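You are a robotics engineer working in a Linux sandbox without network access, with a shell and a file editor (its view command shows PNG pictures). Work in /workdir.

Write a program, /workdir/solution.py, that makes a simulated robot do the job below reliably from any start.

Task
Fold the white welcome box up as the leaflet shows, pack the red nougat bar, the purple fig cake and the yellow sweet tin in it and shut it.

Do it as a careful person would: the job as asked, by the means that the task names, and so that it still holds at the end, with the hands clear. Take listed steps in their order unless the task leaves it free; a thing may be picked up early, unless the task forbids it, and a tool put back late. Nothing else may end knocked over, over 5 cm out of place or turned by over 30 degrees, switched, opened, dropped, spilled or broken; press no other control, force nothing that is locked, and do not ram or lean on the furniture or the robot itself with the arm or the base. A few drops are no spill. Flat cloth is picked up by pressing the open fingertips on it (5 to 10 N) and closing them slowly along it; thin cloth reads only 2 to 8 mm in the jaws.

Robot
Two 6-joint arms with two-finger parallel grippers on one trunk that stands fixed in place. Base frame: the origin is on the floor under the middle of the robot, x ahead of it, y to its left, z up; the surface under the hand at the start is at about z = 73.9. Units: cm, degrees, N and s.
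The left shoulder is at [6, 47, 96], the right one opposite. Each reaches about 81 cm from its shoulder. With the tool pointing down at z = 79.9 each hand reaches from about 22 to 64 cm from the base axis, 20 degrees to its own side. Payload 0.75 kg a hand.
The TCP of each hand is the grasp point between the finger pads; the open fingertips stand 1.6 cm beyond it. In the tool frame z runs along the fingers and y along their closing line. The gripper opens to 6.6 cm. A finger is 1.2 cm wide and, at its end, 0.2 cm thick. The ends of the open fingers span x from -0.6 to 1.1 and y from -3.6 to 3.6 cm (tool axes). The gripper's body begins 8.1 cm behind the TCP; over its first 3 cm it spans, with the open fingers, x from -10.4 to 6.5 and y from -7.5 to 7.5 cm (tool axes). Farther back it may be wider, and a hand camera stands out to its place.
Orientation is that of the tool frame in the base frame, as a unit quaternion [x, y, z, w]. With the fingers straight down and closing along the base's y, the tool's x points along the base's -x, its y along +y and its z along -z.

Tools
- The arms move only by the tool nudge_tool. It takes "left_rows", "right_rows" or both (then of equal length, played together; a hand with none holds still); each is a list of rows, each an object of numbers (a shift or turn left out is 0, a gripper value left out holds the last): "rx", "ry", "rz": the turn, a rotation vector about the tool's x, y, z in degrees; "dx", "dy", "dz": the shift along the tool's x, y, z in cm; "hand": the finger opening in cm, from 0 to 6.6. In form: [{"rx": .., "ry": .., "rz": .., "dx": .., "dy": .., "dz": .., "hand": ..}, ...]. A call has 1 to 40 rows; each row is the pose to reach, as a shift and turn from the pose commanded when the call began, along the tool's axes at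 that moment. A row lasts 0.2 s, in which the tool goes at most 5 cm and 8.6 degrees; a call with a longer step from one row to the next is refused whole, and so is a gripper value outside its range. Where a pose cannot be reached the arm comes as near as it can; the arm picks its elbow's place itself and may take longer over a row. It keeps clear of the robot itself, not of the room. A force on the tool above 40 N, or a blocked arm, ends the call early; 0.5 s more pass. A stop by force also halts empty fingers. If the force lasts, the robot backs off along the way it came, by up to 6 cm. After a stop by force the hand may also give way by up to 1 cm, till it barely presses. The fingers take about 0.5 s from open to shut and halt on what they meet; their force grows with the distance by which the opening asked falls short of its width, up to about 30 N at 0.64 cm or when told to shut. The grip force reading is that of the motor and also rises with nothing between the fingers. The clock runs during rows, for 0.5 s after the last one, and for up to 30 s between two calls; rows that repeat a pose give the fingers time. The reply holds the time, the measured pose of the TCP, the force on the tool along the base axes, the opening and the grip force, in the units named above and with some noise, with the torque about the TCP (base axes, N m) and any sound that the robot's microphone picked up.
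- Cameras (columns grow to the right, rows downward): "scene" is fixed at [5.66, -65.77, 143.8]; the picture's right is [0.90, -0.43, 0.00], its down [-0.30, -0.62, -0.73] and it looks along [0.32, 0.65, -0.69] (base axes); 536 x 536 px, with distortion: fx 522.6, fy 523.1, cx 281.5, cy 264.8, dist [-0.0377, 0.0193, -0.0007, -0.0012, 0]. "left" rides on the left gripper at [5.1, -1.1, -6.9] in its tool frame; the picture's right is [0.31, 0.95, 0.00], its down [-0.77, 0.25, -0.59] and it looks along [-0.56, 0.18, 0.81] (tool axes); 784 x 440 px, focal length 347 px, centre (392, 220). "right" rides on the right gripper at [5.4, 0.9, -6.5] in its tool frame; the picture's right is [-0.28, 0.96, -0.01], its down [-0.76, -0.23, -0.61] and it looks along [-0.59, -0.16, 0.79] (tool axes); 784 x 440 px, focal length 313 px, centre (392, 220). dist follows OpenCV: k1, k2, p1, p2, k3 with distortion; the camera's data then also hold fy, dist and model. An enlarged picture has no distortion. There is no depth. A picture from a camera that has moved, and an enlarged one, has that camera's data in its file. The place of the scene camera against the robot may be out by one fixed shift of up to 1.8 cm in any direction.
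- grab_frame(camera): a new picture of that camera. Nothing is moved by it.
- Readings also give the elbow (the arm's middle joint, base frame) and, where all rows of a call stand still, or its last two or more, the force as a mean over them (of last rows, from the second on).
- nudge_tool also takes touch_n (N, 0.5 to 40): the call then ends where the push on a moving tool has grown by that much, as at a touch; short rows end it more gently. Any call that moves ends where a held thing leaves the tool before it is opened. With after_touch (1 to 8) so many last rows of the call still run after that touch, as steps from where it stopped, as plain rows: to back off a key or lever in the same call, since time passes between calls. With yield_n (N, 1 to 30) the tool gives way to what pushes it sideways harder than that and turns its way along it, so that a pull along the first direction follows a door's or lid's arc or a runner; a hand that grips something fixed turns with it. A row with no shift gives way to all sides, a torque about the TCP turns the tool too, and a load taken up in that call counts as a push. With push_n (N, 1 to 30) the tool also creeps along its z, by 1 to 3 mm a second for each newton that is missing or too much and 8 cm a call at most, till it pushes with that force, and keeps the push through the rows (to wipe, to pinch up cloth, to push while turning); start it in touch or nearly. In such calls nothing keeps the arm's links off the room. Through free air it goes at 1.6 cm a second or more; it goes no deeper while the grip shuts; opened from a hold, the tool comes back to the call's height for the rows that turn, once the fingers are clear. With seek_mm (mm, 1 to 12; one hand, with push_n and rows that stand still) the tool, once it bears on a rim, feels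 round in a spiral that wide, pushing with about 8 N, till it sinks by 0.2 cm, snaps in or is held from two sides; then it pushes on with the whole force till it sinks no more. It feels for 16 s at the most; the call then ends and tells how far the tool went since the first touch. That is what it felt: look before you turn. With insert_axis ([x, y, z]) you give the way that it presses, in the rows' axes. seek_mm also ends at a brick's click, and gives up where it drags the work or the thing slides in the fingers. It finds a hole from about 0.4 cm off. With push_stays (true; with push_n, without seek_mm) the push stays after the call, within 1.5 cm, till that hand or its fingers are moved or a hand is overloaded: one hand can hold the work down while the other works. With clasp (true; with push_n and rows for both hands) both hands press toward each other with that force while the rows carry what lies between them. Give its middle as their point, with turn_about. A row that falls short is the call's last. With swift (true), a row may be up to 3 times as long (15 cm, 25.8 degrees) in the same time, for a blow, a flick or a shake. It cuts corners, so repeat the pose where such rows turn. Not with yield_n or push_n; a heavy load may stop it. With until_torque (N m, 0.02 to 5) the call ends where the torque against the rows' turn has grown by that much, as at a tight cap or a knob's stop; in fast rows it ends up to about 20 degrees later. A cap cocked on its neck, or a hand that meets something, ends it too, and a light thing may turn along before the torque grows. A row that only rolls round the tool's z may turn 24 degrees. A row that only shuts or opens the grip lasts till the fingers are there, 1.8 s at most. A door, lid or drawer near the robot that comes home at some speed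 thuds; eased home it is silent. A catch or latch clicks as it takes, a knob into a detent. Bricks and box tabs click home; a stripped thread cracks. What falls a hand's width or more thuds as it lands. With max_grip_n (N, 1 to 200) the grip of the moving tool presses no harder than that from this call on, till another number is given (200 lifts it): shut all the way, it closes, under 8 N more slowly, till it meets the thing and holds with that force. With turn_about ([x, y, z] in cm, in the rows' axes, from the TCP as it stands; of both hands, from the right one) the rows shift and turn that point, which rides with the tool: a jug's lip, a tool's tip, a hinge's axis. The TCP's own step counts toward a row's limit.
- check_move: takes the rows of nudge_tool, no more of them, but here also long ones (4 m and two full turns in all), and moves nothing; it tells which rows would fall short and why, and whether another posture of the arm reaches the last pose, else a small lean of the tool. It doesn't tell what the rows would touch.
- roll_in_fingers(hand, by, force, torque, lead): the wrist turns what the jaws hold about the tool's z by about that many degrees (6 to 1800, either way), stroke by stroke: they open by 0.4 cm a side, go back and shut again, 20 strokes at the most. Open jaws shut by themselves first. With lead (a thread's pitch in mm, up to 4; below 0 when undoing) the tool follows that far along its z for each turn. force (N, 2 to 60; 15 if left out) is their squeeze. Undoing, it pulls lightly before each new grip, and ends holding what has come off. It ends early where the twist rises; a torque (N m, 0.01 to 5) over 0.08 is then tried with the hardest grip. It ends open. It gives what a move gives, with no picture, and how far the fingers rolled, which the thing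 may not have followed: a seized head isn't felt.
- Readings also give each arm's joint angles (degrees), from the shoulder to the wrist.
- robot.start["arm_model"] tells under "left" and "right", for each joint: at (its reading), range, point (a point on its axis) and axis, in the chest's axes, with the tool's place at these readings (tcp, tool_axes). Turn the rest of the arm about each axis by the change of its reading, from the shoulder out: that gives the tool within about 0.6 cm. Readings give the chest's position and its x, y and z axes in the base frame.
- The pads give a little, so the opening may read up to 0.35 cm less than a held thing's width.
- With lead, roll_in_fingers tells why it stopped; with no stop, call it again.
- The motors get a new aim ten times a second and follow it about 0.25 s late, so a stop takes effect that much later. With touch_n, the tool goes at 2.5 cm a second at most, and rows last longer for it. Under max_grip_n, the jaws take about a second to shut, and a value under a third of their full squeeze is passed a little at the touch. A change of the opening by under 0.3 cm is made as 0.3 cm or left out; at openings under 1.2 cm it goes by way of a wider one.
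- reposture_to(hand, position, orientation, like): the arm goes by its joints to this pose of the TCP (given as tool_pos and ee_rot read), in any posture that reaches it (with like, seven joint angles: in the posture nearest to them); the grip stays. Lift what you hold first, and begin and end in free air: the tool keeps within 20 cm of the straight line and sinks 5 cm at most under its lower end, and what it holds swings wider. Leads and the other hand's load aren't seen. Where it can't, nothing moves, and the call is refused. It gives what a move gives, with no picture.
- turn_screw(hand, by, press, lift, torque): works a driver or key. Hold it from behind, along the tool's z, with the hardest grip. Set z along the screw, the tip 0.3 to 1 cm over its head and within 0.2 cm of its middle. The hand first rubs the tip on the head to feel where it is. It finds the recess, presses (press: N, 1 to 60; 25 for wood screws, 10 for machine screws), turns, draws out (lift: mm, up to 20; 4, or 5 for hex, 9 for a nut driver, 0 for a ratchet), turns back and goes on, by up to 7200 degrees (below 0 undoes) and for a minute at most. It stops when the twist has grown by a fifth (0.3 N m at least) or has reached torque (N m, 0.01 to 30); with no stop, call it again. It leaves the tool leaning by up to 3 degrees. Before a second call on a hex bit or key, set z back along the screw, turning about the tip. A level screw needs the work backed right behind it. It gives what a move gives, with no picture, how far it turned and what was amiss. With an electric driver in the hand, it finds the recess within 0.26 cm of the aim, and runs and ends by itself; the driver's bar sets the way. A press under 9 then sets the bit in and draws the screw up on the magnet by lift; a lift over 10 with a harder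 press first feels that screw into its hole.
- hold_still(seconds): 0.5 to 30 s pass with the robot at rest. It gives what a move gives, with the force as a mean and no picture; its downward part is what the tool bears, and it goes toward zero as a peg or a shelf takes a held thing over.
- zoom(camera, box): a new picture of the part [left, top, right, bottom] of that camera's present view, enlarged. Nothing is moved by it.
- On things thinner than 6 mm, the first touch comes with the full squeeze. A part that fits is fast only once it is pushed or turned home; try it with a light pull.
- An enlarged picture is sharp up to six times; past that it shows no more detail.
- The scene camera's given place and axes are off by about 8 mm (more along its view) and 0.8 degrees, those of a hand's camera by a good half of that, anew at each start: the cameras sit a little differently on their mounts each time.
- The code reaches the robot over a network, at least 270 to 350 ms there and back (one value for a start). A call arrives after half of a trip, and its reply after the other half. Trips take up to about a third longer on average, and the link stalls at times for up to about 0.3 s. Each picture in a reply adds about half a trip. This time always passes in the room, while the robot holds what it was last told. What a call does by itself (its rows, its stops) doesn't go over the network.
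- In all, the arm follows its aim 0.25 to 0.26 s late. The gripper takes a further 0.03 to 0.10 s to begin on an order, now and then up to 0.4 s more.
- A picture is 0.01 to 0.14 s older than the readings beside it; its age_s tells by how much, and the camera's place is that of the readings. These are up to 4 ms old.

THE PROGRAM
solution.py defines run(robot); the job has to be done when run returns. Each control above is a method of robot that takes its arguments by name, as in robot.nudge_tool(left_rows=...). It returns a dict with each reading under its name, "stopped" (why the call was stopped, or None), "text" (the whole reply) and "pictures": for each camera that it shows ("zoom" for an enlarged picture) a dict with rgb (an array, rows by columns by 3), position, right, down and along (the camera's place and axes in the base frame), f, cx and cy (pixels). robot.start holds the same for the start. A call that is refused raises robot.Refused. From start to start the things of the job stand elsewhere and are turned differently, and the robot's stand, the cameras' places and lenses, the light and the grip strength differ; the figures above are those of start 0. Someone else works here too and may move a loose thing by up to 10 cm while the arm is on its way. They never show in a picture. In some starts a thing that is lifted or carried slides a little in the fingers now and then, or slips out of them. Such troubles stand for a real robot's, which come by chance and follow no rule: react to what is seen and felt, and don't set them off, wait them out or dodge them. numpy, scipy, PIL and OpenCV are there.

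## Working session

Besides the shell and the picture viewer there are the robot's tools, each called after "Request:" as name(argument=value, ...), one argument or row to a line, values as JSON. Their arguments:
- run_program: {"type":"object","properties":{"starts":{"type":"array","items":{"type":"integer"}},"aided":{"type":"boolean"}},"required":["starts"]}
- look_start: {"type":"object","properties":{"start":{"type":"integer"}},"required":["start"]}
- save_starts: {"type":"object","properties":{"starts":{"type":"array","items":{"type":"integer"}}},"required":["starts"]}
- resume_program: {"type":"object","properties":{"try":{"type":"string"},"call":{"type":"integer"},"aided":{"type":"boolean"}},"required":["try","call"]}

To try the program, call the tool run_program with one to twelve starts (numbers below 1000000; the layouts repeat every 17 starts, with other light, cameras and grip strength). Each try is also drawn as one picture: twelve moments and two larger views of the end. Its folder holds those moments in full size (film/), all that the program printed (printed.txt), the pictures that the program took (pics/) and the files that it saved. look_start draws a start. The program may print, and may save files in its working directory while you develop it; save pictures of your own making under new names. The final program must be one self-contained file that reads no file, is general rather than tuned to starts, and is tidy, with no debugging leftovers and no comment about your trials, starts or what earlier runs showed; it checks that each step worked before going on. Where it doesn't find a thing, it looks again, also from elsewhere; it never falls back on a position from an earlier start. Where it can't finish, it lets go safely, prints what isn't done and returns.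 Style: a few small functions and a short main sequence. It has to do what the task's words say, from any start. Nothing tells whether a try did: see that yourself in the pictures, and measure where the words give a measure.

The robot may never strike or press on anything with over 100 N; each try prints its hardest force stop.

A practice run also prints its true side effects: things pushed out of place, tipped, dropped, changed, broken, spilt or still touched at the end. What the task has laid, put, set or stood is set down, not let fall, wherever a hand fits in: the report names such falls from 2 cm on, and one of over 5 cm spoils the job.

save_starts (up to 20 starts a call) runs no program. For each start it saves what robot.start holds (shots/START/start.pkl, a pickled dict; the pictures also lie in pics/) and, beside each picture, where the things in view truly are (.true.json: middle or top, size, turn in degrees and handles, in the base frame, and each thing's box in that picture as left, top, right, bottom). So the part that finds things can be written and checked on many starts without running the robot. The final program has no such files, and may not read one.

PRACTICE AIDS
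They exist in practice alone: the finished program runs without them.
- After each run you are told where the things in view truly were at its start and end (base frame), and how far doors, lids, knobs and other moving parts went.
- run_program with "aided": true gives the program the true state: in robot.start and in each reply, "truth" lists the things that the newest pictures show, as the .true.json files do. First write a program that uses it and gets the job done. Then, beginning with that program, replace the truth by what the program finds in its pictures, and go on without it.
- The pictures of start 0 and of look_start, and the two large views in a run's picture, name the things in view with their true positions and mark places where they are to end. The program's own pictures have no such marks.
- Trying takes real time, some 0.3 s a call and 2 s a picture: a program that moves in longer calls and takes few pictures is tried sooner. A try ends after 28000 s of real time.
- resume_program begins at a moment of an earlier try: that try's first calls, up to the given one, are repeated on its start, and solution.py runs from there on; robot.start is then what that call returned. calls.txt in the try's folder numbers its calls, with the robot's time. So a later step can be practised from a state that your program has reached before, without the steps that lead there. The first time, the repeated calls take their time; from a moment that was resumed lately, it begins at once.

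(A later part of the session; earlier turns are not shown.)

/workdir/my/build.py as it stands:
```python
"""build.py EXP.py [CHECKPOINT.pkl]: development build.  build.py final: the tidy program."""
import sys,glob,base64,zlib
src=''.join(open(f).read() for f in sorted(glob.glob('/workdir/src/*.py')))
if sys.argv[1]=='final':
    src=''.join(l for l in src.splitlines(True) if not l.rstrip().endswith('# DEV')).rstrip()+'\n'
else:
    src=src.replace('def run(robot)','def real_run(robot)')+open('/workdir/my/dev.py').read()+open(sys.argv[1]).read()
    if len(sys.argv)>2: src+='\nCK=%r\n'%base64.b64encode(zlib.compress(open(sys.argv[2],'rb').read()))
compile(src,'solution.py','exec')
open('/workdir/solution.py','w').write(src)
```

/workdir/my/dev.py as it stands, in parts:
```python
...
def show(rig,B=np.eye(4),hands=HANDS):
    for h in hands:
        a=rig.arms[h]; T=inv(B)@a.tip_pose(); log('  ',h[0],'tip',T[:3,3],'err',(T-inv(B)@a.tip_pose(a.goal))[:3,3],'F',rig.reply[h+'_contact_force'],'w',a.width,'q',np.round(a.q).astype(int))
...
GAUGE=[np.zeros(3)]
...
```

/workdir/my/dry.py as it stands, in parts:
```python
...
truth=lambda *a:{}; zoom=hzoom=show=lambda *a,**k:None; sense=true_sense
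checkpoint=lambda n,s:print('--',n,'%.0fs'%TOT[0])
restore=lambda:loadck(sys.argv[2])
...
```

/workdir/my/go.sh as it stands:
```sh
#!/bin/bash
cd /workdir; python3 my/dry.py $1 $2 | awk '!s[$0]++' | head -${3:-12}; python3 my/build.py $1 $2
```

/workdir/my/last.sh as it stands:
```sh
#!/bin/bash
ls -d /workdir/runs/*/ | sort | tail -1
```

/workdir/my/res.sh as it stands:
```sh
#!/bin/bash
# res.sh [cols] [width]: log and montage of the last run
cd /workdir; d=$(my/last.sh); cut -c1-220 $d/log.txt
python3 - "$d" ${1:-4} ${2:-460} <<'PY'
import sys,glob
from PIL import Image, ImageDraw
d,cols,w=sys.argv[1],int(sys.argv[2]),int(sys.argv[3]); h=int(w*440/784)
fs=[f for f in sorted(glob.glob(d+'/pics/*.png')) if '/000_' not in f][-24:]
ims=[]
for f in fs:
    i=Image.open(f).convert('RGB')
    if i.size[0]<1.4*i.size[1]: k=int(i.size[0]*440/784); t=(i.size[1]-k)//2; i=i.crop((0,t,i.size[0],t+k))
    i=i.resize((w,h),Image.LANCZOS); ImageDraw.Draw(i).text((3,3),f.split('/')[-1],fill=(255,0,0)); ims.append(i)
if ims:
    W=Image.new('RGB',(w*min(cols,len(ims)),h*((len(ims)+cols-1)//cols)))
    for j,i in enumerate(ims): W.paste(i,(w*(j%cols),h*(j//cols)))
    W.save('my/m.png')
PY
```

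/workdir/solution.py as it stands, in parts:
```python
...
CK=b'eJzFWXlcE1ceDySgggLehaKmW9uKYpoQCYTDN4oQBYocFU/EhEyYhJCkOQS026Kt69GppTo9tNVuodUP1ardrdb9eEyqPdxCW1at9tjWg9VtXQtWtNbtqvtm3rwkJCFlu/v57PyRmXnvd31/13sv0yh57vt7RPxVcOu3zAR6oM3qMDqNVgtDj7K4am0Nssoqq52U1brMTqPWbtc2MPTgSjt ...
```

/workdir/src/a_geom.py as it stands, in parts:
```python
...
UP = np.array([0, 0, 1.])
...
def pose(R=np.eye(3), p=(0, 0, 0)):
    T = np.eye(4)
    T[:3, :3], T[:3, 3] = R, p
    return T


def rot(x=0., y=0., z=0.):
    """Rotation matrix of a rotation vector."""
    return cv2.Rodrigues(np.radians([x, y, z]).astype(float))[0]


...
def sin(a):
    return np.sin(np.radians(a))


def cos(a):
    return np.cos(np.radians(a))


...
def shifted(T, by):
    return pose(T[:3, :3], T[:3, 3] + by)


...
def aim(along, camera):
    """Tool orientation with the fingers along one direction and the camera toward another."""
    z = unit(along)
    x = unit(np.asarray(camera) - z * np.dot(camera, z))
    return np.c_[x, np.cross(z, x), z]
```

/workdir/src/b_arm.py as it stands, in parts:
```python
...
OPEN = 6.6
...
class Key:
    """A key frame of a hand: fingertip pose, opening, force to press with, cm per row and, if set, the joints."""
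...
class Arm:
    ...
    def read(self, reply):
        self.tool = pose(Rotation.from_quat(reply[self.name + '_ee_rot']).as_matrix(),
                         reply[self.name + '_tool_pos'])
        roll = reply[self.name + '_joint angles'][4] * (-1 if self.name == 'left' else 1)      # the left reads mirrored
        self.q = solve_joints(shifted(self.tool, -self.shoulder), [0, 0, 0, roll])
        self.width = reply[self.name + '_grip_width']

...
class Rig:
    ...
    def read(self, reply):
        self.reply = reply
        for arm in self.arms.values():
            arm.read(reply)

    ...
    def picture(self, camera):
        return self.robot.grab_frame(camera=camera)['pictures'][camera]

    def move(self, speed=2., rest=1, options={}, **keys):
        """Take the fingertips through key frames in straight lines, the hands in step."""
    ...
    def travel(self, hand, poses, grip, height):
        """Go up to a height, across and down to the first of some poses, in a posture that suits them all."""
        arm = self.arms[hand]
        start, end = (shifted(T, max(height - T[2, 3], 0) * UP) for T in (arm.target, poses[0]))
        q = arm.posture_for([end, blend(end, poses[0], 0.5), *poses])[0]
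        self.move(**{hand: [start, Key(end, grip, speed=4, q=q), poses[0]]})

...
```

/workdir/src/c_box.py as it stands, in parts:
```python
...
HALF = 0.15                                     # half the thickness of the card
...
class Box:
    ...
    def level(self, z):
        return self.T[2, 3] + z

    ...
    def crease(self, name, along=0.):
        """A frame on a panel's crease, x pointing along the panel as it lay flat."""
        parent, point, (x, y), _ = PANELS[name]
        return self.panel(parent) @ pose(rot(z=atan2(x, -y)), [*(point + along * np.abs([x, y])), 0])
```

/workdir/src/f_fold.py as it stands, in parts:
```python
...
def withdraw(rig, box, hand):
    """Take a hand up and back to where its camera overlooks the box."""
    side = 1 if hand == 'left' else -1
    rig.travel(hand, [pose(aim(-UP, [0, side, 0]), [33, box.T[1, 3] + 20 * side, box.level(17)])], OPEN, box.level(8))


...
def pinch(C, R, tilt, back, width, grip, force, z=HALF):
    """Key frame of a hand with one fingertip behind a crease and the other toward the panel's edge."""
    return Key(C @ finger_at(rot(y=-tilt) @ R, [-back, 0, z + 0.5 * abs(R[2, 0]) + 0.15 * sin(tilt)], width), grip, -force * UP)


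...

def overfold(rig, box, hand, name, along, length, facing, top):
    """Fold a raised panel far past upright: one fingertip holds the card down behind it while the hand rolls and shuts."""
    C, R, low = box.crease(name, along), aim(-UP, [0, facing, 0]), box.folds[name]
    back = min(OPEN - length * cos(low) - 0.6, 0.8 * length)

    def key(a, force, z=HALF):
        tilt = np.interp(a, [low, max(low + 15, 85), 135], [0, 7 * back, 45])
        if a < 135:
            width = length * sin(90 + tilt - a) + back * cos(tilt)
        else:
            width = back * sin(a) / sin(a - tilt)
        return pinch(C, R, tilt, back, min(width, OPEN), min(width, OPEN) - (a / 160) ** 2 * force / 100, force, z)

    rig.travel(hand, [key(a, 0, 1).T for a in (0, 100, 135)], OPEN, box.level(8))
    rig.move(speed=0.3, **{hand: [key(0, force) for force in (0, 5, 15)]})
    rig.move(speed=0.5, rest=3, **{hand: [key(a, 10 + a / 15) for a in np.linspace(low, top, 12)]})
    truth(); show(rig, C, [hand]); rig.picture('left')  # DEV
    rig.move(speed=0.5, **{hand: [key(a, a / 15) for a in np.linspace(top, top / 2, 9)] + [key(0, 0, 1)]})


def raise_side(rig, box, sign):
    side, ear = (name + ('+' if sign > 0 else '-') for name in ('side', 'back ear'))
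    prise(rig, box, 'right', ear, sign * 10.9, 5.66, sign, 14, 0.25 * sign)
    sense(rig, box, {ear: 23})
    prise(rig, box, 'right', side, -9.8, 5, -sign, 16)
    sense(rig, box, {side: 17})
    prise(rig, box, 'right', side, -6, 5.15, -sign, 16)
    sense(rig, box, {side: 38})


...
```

```bash
cd /workdir && my/res.sh
```

```text
   TRUTH #254 559s [37.5, -4.6, 73.9] -3.0 0 front=89 top=92 inner=68 side+=89 frontE+=90 backE+=90 side-=90 frontE-=90 backE-=91 wing-=1
   l tip [1.07 7.5  1.17] err [ 0.07 -0.3   0.37] F [-0.7, -0.6, 6.4] w 2.53 q [-52  52  63  -3  63 -53]
2.1
   TRUTH #255 561s [37.5, -4.7, 73.8] -3.0 0 front=90 top=73 inner=108 side+=88 frontE+=90 backE+=90 side-=90 frontE-=90 backE-=91 wing-=1
   l tip [1.19 8.12 1.25] err [ 0.19 -0.08  0.35] F [9.4, -12.8, -3.1] w 0.86 q [-52  51  65  -3  62 -52]
15.1
   TRUTH #256 564s [37.5, -4.7, 73.9] -3.0 0 front=90 top=73 inner=107 side+=88 frontE+=90 backE+=90 side-=90 frontE-=90 backE-=91 wing-=1
   l tip [1.2  8.13 1.23] err [ 0.2  -0.07  0.53] F [1.4, -1.1, 14.3] w 0.85 q [-52  51  65  -3  62 -52]
19.4
   TRUTH #257 567s [37.5, -4.7, 73.9] -3.0 0 front=90 top=75 inner=106 side+=88 frontE+=90 backE+=90 side-=90 frontE-=90 backE-=91 wing-=1
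   l tip [1.2  8.13 1.2 ] err [ 0.2  -0.07  0.5 ] F [3.2, -3.8, 17.9] w 0.85 q [-52  51  65  -3  62 -52]
19.8
   TRUTH #258 569s [37.5, -4.7, 73.9] -3.0 0 front=90 top=79 inner=101 side+=89 frontE+=90 backE+=90 side-=90 frontE-=90 backE-=91 wing-=1
   l tip [1.2  8.14 1.14] err [ 0.2  -0.06  0.44] F [-3.6, 4.9, 22.2] w 0.85 q [-52  51  65  -3  62 -52]
19.4
   TRUTH #259 571s [37.5, -4.7, 73.9] -3.0 0 front=90 top=80 inner=100 side+=89 frontE+=90 backE+=90 side-=90 frontE-=90 backE-=91 wing-=1
   l tip [1.14 8.09 0.99] err [ 0.14  0.09 -0.01] F [-8.3, 10.8, 2.8] w 3.06 q [-52  52  64  -3  63 -53]
0.0
   TRUTH #269 589s [37.5, -4.7, 73.9] -3.0 0 front=90 top=80 inner=100 frontE+=90 backE+=90 frontE-=90 backE-=91 wing-=1
CHECKPOINT front call 269 time 588.6
   TRUTH #269 589s [37.5, -4.7, 73.9] -3.0 0 front=90 top=80 inner=100 frontE+=90 backE+=90 frontE-=90 backE-=91 wing-=1
```

```bash
cd /workdir
python3 - <<'E'
s=open('src/f_fold.py').read()
a=s.index('def overfold('); b=s.index('def raise_side(')
s=s[:a]+'''def overfold(rig, box, name, along, length, facing, top, held=None):
    """Fold a raised panel far past upright: one fingertip holds the card down behind it while the hand rolls and shuts."""
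    C, R = box.crease(name, along), aim(-UP, [0, facing, 0])
    low = box.folds[name] if held is None else 55
    back = min(OPEN - length * cos(low) - 0.6, 0.8 * length) if held is None else 7.2 - length

    def key(a, force, z=HALF):
        tilt = np.interp(a, [low, max(low + 15, 85), 135], [0, 7 * back, 45])
        if a < 135:
            width = length * sin(90 + tilt - a) + back * cos(tilt)
        else:
            width = back * sin(a) / sin(a - tilt)
        return pinch(C, R, tilt, back, min(width, OPEN), min(width, OPEN) - (a / 160) ** 2 * force / 100, force, z)

    def scoop(tilt, inward, z, width=OPEN):
        return pinch(C, R, tilt, back + inward, width, width, 0, z)

    if held is None:
        rig.travel('right', [key(a, 0, 1).T for a in (0, 100, 135)], OPEN, box.level(8))
        rig.move(speed=0.3, right=[key(0, force) for force in (0, 5, 15)])
    else:
        rig.move(speed=1, left=held(15))
        rig.travel('right', [scoop(-25, -1, 3.5).T, key(135, 0).T], OPEN, box.level(14))
        rig.move(speed=0.5, right=scoop(-25, 1, 3.5))
        truth(); rig.picture('right')  # DEV
        rig.move(speed=0.5, right=[scoop(-15, 1, 1.9, 6.3), scoop(-5, 0.7, 0.7, 5.9), key(low, 0), key(low, 8)],
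                 left=[held(a) for a in (10, 4, 0, 0)])
        truth(); rig.picture('right')  # DEV
    rig.move(speed=0.5, rest=3, right=[key(a, 10 + a / 15) for a in np.linspace(low, top, 12)])
    truth(); show(rig, C, ['right'])  # DEV
    rig.move(speed=0.5, right=[key(a, a / 15) for a in np.linspace(top, top / 2, 9)] + [key(0, 0, 1)])


def take_front(rig, box):
    """Grip the front wall with the left hand; returns its key frame for the tray tipped forward by an angle."""
    grip = pose(aim([0.25, 0, -1], [-1, 0, 0]), [0, -0.5, 1.9])

    def held(tip):
        return Key(box.T @ pose(rot(x=-tip), [0, 8.8, -HALF]) @ grip, 0, -4 * UP)

    rig.travel('left', [held(0).T, held(15).T], 4, box.level(9))
    rig.move(rest=4, left=Key(held(0).T, 0))
    return held


'''+s[b:]
open('src/f_fold.py','w').write(s)
E
cat > my/e3.py <<'E'
def main(robot):
    rig,sv,box=restore(); GAUGE[0]=np.array([-.54,0,0])
    box.folds.update({'side+':90,'side-':90})
    T=box.T@pose(aim(-UP,[0,1,0]),[0,8.2,5.3])
    rig.travel('left',[shifted(T,UP)],OPEN,box.level(9))
    for f in (8,16,24):
        rig.move(speed=.3,rest=3,left=Key(T,push=-f*UP)); truth(); show(rig,box.T,['left'])
    rig.move(left=shifted(T,2*UP)); truth()
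    held=take_front(rig,box)
    checkpoint('held',(rig,sv,box))
    for name,x,along,length,facing in (('wing+',31.5,-23,4.43,-1),('wing-',39,-23,4.43,1),('flap',36,0,4.27,1)):
        box.T=pose(p=[x,-5,box.T[2,3]]); rig.move(speed=1,left=held(0))
        sense(rig,box)
        overfold(rig,box,name,along,length,facing,160,held)
        sense(rig,box,{name:80})
        overfold(rig,box,name,along,length,facing,170)
        withdraw(rig,box,'right'); sense(rig,box,{name:90})
    checkpoint('lid',(rig,sv,box))
E
my/go.sh my/e3.py runs/054_start11/ck_front.pkl 40 | grep -v 'table=[12].[0-9] body=[12].[0-9][a-z]* $'
```

```text
take_front>travel l 20 body=2.0top 
take_front l 5 body=2.0top 
-- held 16s
 l 7 body=2.0top 
overfold l 4 body=2.1top 
overfold>travel r 12 leaf=1.3 fing=0.3wing+ 
overfold r 5 leaf=1.8 
overfold rl 10 body=2.0top 
overfold r 26 table=1.6 plat=1.4 body=1.6lid right pitch=14 
overfold r 23 table=1.6 plat=1.4 body=1.6lid right pitch=14 
overfold r 29 table=1.5 plat=0.5 body=1.5lid right pitch=14 
overfold r 25 table=1.5 plat=0.5 body=1.5lid right pitch=14 
 l 9 body=2.0top 
overfold>travel r 14 plat=1.7 fing=0.3wing- 
overfold r 5 plat=2.2 
overfold rl 12 body=2.0top right pitch=15 
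overfold r 23 table=1.6 leaf=2.1 body=-0.2wing+ 
overfold r 20 table=1.6 leaf=2.1 body=-0.2wing+ 
overfold r 27 table=1.5 leaf=1.2 body=-0.8wing+ 
overfold r 21 table=1.5 leaf=1.2 body=-0.8wing+ 
 l 4 body=2.0top 
overfold>travel r 32 fing=0.4flap right pitch=0 
Traceback (most recent call last):
  File "/workdir/my/dry.py", line 60, in <module>
    try: main(None)
         ~~~~^^^^^^
  File "<string>", line 14, in main
  File "/workdir/solution.py", line 762, in overfold
    sense(rig, box, {side: 17})
        ^^^^^^^^^^^^^^^^^^^^^^^
  File "/workdir/solution.py", line 275, in move
    raise Failed(f'the {h} arm cannot reach a pose')
Failed: the right arm cannot reach a pose

time [115.70000000000002]
```

```bash
cd /workdir && python3 - <<'E'
s=open('src/f_fold.py').read()
s=s.replace("def overfold(rig, box, name, along, length, facing, top, held=None):","def overfold(rig, box, name, along, length, facing, top, held=None, roll=30):")
s=s.replace("""        tilt = np.interp(a, [low, max(low + 15, 85), 135], [0, 7 * back, 45])
        if a < 135:""","""        tilt = np.interp(a, [low, max(low + 15, 85), 90 + roll], [0, 7 * back, roll])
        if a < 90 + roll:""")
open('src/f_fold.py','w').write(s)
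E
sed -i "s/('flap',36,0,4.27,1)/('flap',36,0,4.27,-1)/" my/e3.py
my/go.sh my/e3.py runs/054_start11/ck_front.pkl 40 | grep -v ' body=2.[0-9]top $'
```

```text
-- held 16s
overfold>travel r 12 leaf=1.3 fing=0.3wing+ 
overfold r 5 leaf=1.8 
overfold r 22  right pitch=14 
overfold r 20  right pitch=14 
overfold r 24  right pitch=14 
overfold r 21  right pitch=14 
overfold>travel r 14 plat=1.7 fing=0.3wing- 
overfold r 5 plat=2.2 
overfold rl 12 body=2.0top right pitch=15 
overfold r 18 body=1.8wing+ 
overfold r 16 body=1.8wing+ 
overfold r 23 body=1.0wing+ 
overfold r 17 body=1.0wing+ 
overfold>travel r 22 fing=0.4flap 
overfold r 18 body=1.7wing- 
overfold r 16 body=1.7wing- 
overfold r 23 body=1.7wing- 
overfold r 17 body=1.7wing- 
-- lid 138s
time [138.10000000000002]
```

Request:
resume_program(
  try="054_start11",
  call=269,
  aided=true,
)

```text
start 11: the program ran to its end; ended at 719 s after 69 calls; force stops 1, the hardest at 40 N; side effects: gift front is still touched; gift inner is still touched; gift flap is still touched; picture: runs/055_start11/film.png
truly, at the start (base frame, cm): white welcome box middle [31.9, -5.5, 73.8], turned -180.0 degrees; red nougat bar middle [23.4, 24.8, 74.6], turned -79.0 degrees; white welcome box inside top [31.9, -5.7, 74.0], turned -180.0 degrees; purple fig cake middle [32.1, 43.4, 74.7], turned -91.0 degrees; yellow sweet tin middle [33.0, 29.5, 74.7], turned 93.0 degrees; white welcome box left side middle [42.6, -5.5, 73.8], turned to -0.0 degrees (shut 90.0, open 0.0); white welcome box front wall middle [31.9, 5.7, 73.8], turned to -0.0 degrees (shut 90.0, open 0.0); white welcome box left front ear middle [42.6, 5.7, 73.8], turned to -0.0 degrees (shut 90.0, open 0.0); white welcome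 box wall top middle [31.9, 8.6, 73.8], turned to -0.0 degrees (shut 90.0, open 0.0); white welcome box back wall middle [31.9, -16.8, 73.8], turned to -0.0 degrees (shut 90.0, open 0.0); white welcome box right side middle [21.2, -5.5, 73.8], turned to -0.0 degrees (shut 90.0, open 0.0); white welcome box left back ear middle [42.6, -16.7, 73.8], turned to 0.0 degrees (shut 90.0, open 0.0); white welcome box inner wall middle [31.9, 11.4, 73.8], turned to -0.0 degrees (shut 90.0, open 0.0); white welcome box right front ear middle [21.2, 5.7, 73.8], turned to -0.0 degrees (shut 90.0, open 0.0); tennis ball middle [55.2, 31.5, 77.4], turned 118.0 degrees; white welcome box right back ear middle [21.2, -16.7, 73.8], turned to 0.0 degrees (shut 90.0, open 0.0)
truly, at the end (base frame, cm): white welcome box middle [36.6, -3.9, 73.9], turned 180.0 degrees; red nougat bar middle [23.4, 24.8, 74.6], turned -79.0 degrees; white welcome box inside top [36.6, -4.1, 74.0], turned 180.0 degrees; purple fig cake middle [32.1, 43.4, 74.7], turned -91.0 degrees; yellow sweet tin middle [33.5, 26.5, 74.7], turned 94.0 degrees; white welcome box inner wall middle [36.7, 4.1, 76.5], turned to 93.6 degrees (shut 90.0, open 0.0); white welcome box front wall middle [36.7, 4.8, 76.4], turned to 90.3 degrees (shut 90.0, open 0.0); white welcome box lid flap middle [36.4, -35.0, 75.7], turned to 59.0 degrees (shut 90.0, open 0.0); white welcome box wall top middle [36.7, 4.4, 79.0], turned to 86.9 degrees (shut 90.0, open 0.0); white welcome box left front ear middle [41.9, 4.4, 76.4], turned to 89.8 degrees (shut 90.0, open 0.0); white welcome box lid middle [36.4, -25.8, 73.9], turned to 0.5 degrees (shut 90.0, open 0.0); white welcome box left side middle [44.8, -4.0, 76.4], turned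 to 89.1 degrees (shut 90.0, open 0.0); white welcome box left lid wing middle [45.7, -26.2, 75.1], turned to 37.1 degrees (shut 90.0, open 0.0); white welcome box right side middle [28.4, -3.8, 76.4], turned to 89.1 degrees (shut 90.0, open 0.0); white welcome box right lid wing middle [26.7, -26.1, 73.9], turned to 0.2 degrees (shut 90.0, open 0.0); white welcome box left back ear middle [41.9, -12.3, 76.5], turned to 90.1 degrees (shut 90.0, open 0.0)
truly, parts that move: white welcome box left side turns from 90 (shut) to 0 (open) degrees: -0 at the start, -0 to 89.2 on the way, 89.1 at the end; white welcome box front wall turns from 90 (shut) to 0 (open) degrees: -0 at the start, -0 to 90.5 on the way, 90.3 at the end; white welcome box left front ear turns from 90 (shut) to 0 (open) degrees: -0 at the start, -0 to 90 on the way, 89.8 at the end; white welcome box wall top turns from 90 (shut) to 0 (open) degrees: -0 at the start, -0 to 91.5 on the way, 86.9 at the end; white welcome box back wall turns from 90 (shut) to 0 (open) degrees: -0 at the start, -19.5 to -0 on the way, -1.2 at the end; white welcome box right side turns from 90 (shut) to 0 (open) degrees: -0 at the start, -0 to 89.9 on the way, 89.1 at the end; white welcome box left back ear turns from 90 (shut) to 0 (open) degrees: 0 at the start, 0 to 90.3 on the way, 90.1 at the end; white welcome box inner wall turns from 90 (shut) to 0 (open) degrees: -0 at the start, -0 to 107.6 on the way, 93.6 at the end
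```

```bash
cd /workdir && my/res.sh
```

```text
   !! 271 heard: click, click
   TRUTH #271 595s [37.5, -4.7, 73.8] -3.0 0 front=90 top=80 inner=99 side+=89 backE+=90 side-=89 backE-=91 wing-=1
   l tip [-0.1   8.16  5.36] err [-0.1  -0.04  0.06] F [2.0, -2.2, 13.5] w 6.53 q [-53  48  64  -4  68  37]
   TRUTH #272 596s [37.5, -4.7, 73.8] -3.0 0 front=90 top=81 inner=98 side+=89 backE+=90 side-=89 backE-=91 wing-=1
   l tip [-0.12  8.19  5.32] err [-0.12 -0.01  0.02] F [-5.0, 6.3, 14.8] w 6.54 q [-53  47  64  -4  68  37]
   TRUTH #273 598s [37.5, -4.7, 73.9] -3.0 0 front=90 top=89 inner=90 side+=89 backE+=90 side-=89 backE-=91 wing-=1
   l tip [-0.14  8.22  5.27] err [-0.14  0.02 -0.03] F [1.3, 0.0, 23.3] w 6.54 q [-53  47  65  -4  67  37]
   TRUTH #274 600s [37.3, -4.4, 73.9] -3.0 0 front=89 top=89 inner=90 side+=89 backE+=90 side-=89 backE-=91 wing-=1
CHECKPOINT held call 277 time 607.3
   TRUTH #281 610s [32.2, -4.9, 73.9] 0.0 0 front=90 top=89 inner=91 side+=89 frontE+=90 backE+=90 wing+=1 side-=89 frontE-=90 backE-=91 wing-=1
   TRUTH #284 618s [31.8, -4.5, 75.8] 0.0 13 front=90 top=89 inner=92 back=-11 lid=-8 side+=89 frontE+=90 wing+=1 side-=89 frontE-=90
   TRUTH #286 621s [31.6, -4.7, 73.9] -2.0 0 front=90 top=89 inner=92 side+=89 frontE+=90 backE+=90 wing+=18 side-=89 frontE-=90
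   TRUTH #288 627s [31.3, -4.8, 73.9] -3.0 0 front=90 top=89 inner=92 side+=89 frontE+=90 wing+=53 side-=89 frontE-=90
   r tip [-0.7  -0.81  1.6 ] err [ 1.53 -0.81  1.06] F [12.1, -4.3, 23.7] w 3.3 q [  41   22  136 -100   18   48]
   TRUTH #292 632s [31.5, -4.9, 73.8] -2.0 0 front=90 top=89 inner=92 side+=89 frontE+=90 backE+=90 wing+=27 side-=89 frontE-=90
   TRUTH #295 643s [30.9, -4.9, 73.9] -4.0 0 front=90 top=89 inner=92 side+=89 backE+=90 wing+=70 side-=89 frontE-=90
   r tip [-0.4  -0.47  1.72] err [ 1.41 -0.47  1.36] F [3.4, -9.9, 35.6] w 2.46 q [ 44  21 137 -97  19  49]
   TRUTH #300 650s [31.3, -5.0, 73.8] -2.0 0 front=90 top=89 inner=92 side+=89 frontE+=90 backE+=90 wing+=37 side-=89 frontE-=90 backE-=91
   TRUTH #304 654s [38.7, -5.2, 73.8] -1.0 0 front=90 top=89 inner=92 side+=89 frontE+=90 backE+=90 side-=89 frontE-=90 backE-=91 wing-=1
   !! out of reach right ["row 11 (row 11: the arm would meet the robot's body; short by 0.8 cm and 0.0 degrees)"]
   TRUTH #308 664s [38.7, -4.3, 75.0] 0.0 8 front=90 top=87 inner=93 back=-19 lid=6 flap=5 side+=89 frontE+=90 side-=89 frontE-=90 wing-=-3
   TRUTH #310 668s [39.2, -4.3, 73.9] 0.0 0 front=90 top=87 inner=94 back=-1 flap=1 side+=89 frontE+=90 side-=89 backE-=91
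   TRUTH #312 673s [39.0, -4.3, 73.9] -1.0 0 front=90 top=87 inner=94 back=-1 flap=1 side+=89 frontE+=90 wing+=37 side-=89
   r tip [-2.28  0.02  0.53] err [-0.04  0.02 -0.  ] F [-12.0, -5.7, 26.0] w 0.77 q [ 28  36 105  14  63 -71]
   TRUTH #316 677s [38.7, -4.8, 73.9] -1.0 0 front=90 top=87 inner=94 back=-1 flap=1 side+=89 frontE+=90 side-=89 backE-=91
   TRUTH #319 688s [38.5, -4.8, 73.9] -1.0 0 front=90 top=87 inner=94 back=-1 flap=1 side+=89 frontE+=90 side-=89 backE-=91
   r tip [-1.1  -0.04  0.43] err [ 0.28 -0.04  0.1 ] F [-15.5, -8.5, 31.2] w 0.0 q [ 29  36 107  14  62 -71]
   TRUTH #324 695s [38.9, -4.7, 73.9] 0.0 0 front=90 top=87 inner=94 back=-1 side+=89 frontE+=90 backE+=90 side-=89 frontE-=90 backE-=91
   TRUTH #328 698s [36.6, -4.7, 73.9] 0.0 0 front=90 top=87 inner=94 lid=1 side+=89 frontE+=90 backE+=90 side-=89 frontE-=90 backE-=91
   TRUTH #332 710s [36.0, -4.3, 75.9] -1.0 14 front=90 top=87 inner=94 lid=-6 flap=1 side+=89 frontE+=90 wing+=37 side-=89 frontE-=90
   TRUTH #334 713s [36.4, -4.1, 73.9] -1.0 0 front=90 top=87 inner=94 flap=30 side+=89 backE+=90 wing+=37 side-=89 backE-=91
   !! 336 stopped in row 11 (right hand): the force on the tool passed its limit at 40 N (the readings are from after the stop); the commanded pose is now the measured one
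 for a in np.linspace(low, top, 12)])
    ~~~~~~~~^^^^^^^^^^^^^^^^^^^^^^^^^^^^^^^^^^^^^^^^^^^^^^^^^^^^^^^^^^^^^^^^^^^^^^^^^^^^^^^^^^^
  File "solution.py", line 276, in move
    self.send({h: [(self.arms[h].aim_at(q, push), grip) for q, push, grip in rows[1:] + rows[-1:] * rest]
    ~~~~~~~~~^^^^^^^^^^^^^^^^^^^^^^^^^^^^^^^^^^^^^^^^^^^^^^^^^^^^^^^^^^^^^^^^^^^^^^^^^^^^^^^^^^^^^^^^^^^^
               for h, rows in plan.items()}, options)
               ^^^^^^^^^^^^^^^^^^^^^^^^^^^^^^^^^^^^^^
  File "solution.py", line 295, in send
    played = played[self.play(hands, played[:40], options):]
                    ~~~~~~~~~^^^^^^^^^^^^^^^^^^^^^^^^^^^^^
  File "solution.py", line 313, in play
    raise Failed(reason)
<run_path>.Failed: stopped in row 11 (right hand): the force on the tool passed its limit at 40 N (the readings are from after the stop); the commanded pose is now the measured one

   TRUTH #338 718s [36.6, -3.9, 73.9] 0.0 0 front=90 top=87 inner=94 flap=59 side+=89 backE+=90 wing+=37 side-=89 backE-=91
```

```bash
cd /workdir && wc -l src/*.py my/*.py
```

```text
   83 src/a_geom.py
  258 src/b_arm.py
  112 src/c_box.py
  215 src/d_see.py
  205 src/f_fold.py
   10 my/build.py
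   22 my/calan.py
   24 my/calan2.py
   12 my/calan3.py
   23 my/calfit.py
   17 my/comp.py
   80 my/dev.py
   62 my/dry.py
   23 my/e1.py
    6 my/e2.py
   18 my/e3.py
   15 my/e4.py
   24 my/e5.py
    9 my/e6.py
   27 my/e7.py
   10 my/env.py
   11 my/lay.py
  134 my/lib0.py
   12 my/mont.py
   36 my/old_overfold.py
   13 my/rect.py
   13 my/sil.py
    9 my/tiles.py
   11 my/tip.py
   99 my/vis0.py
 1593 total
```

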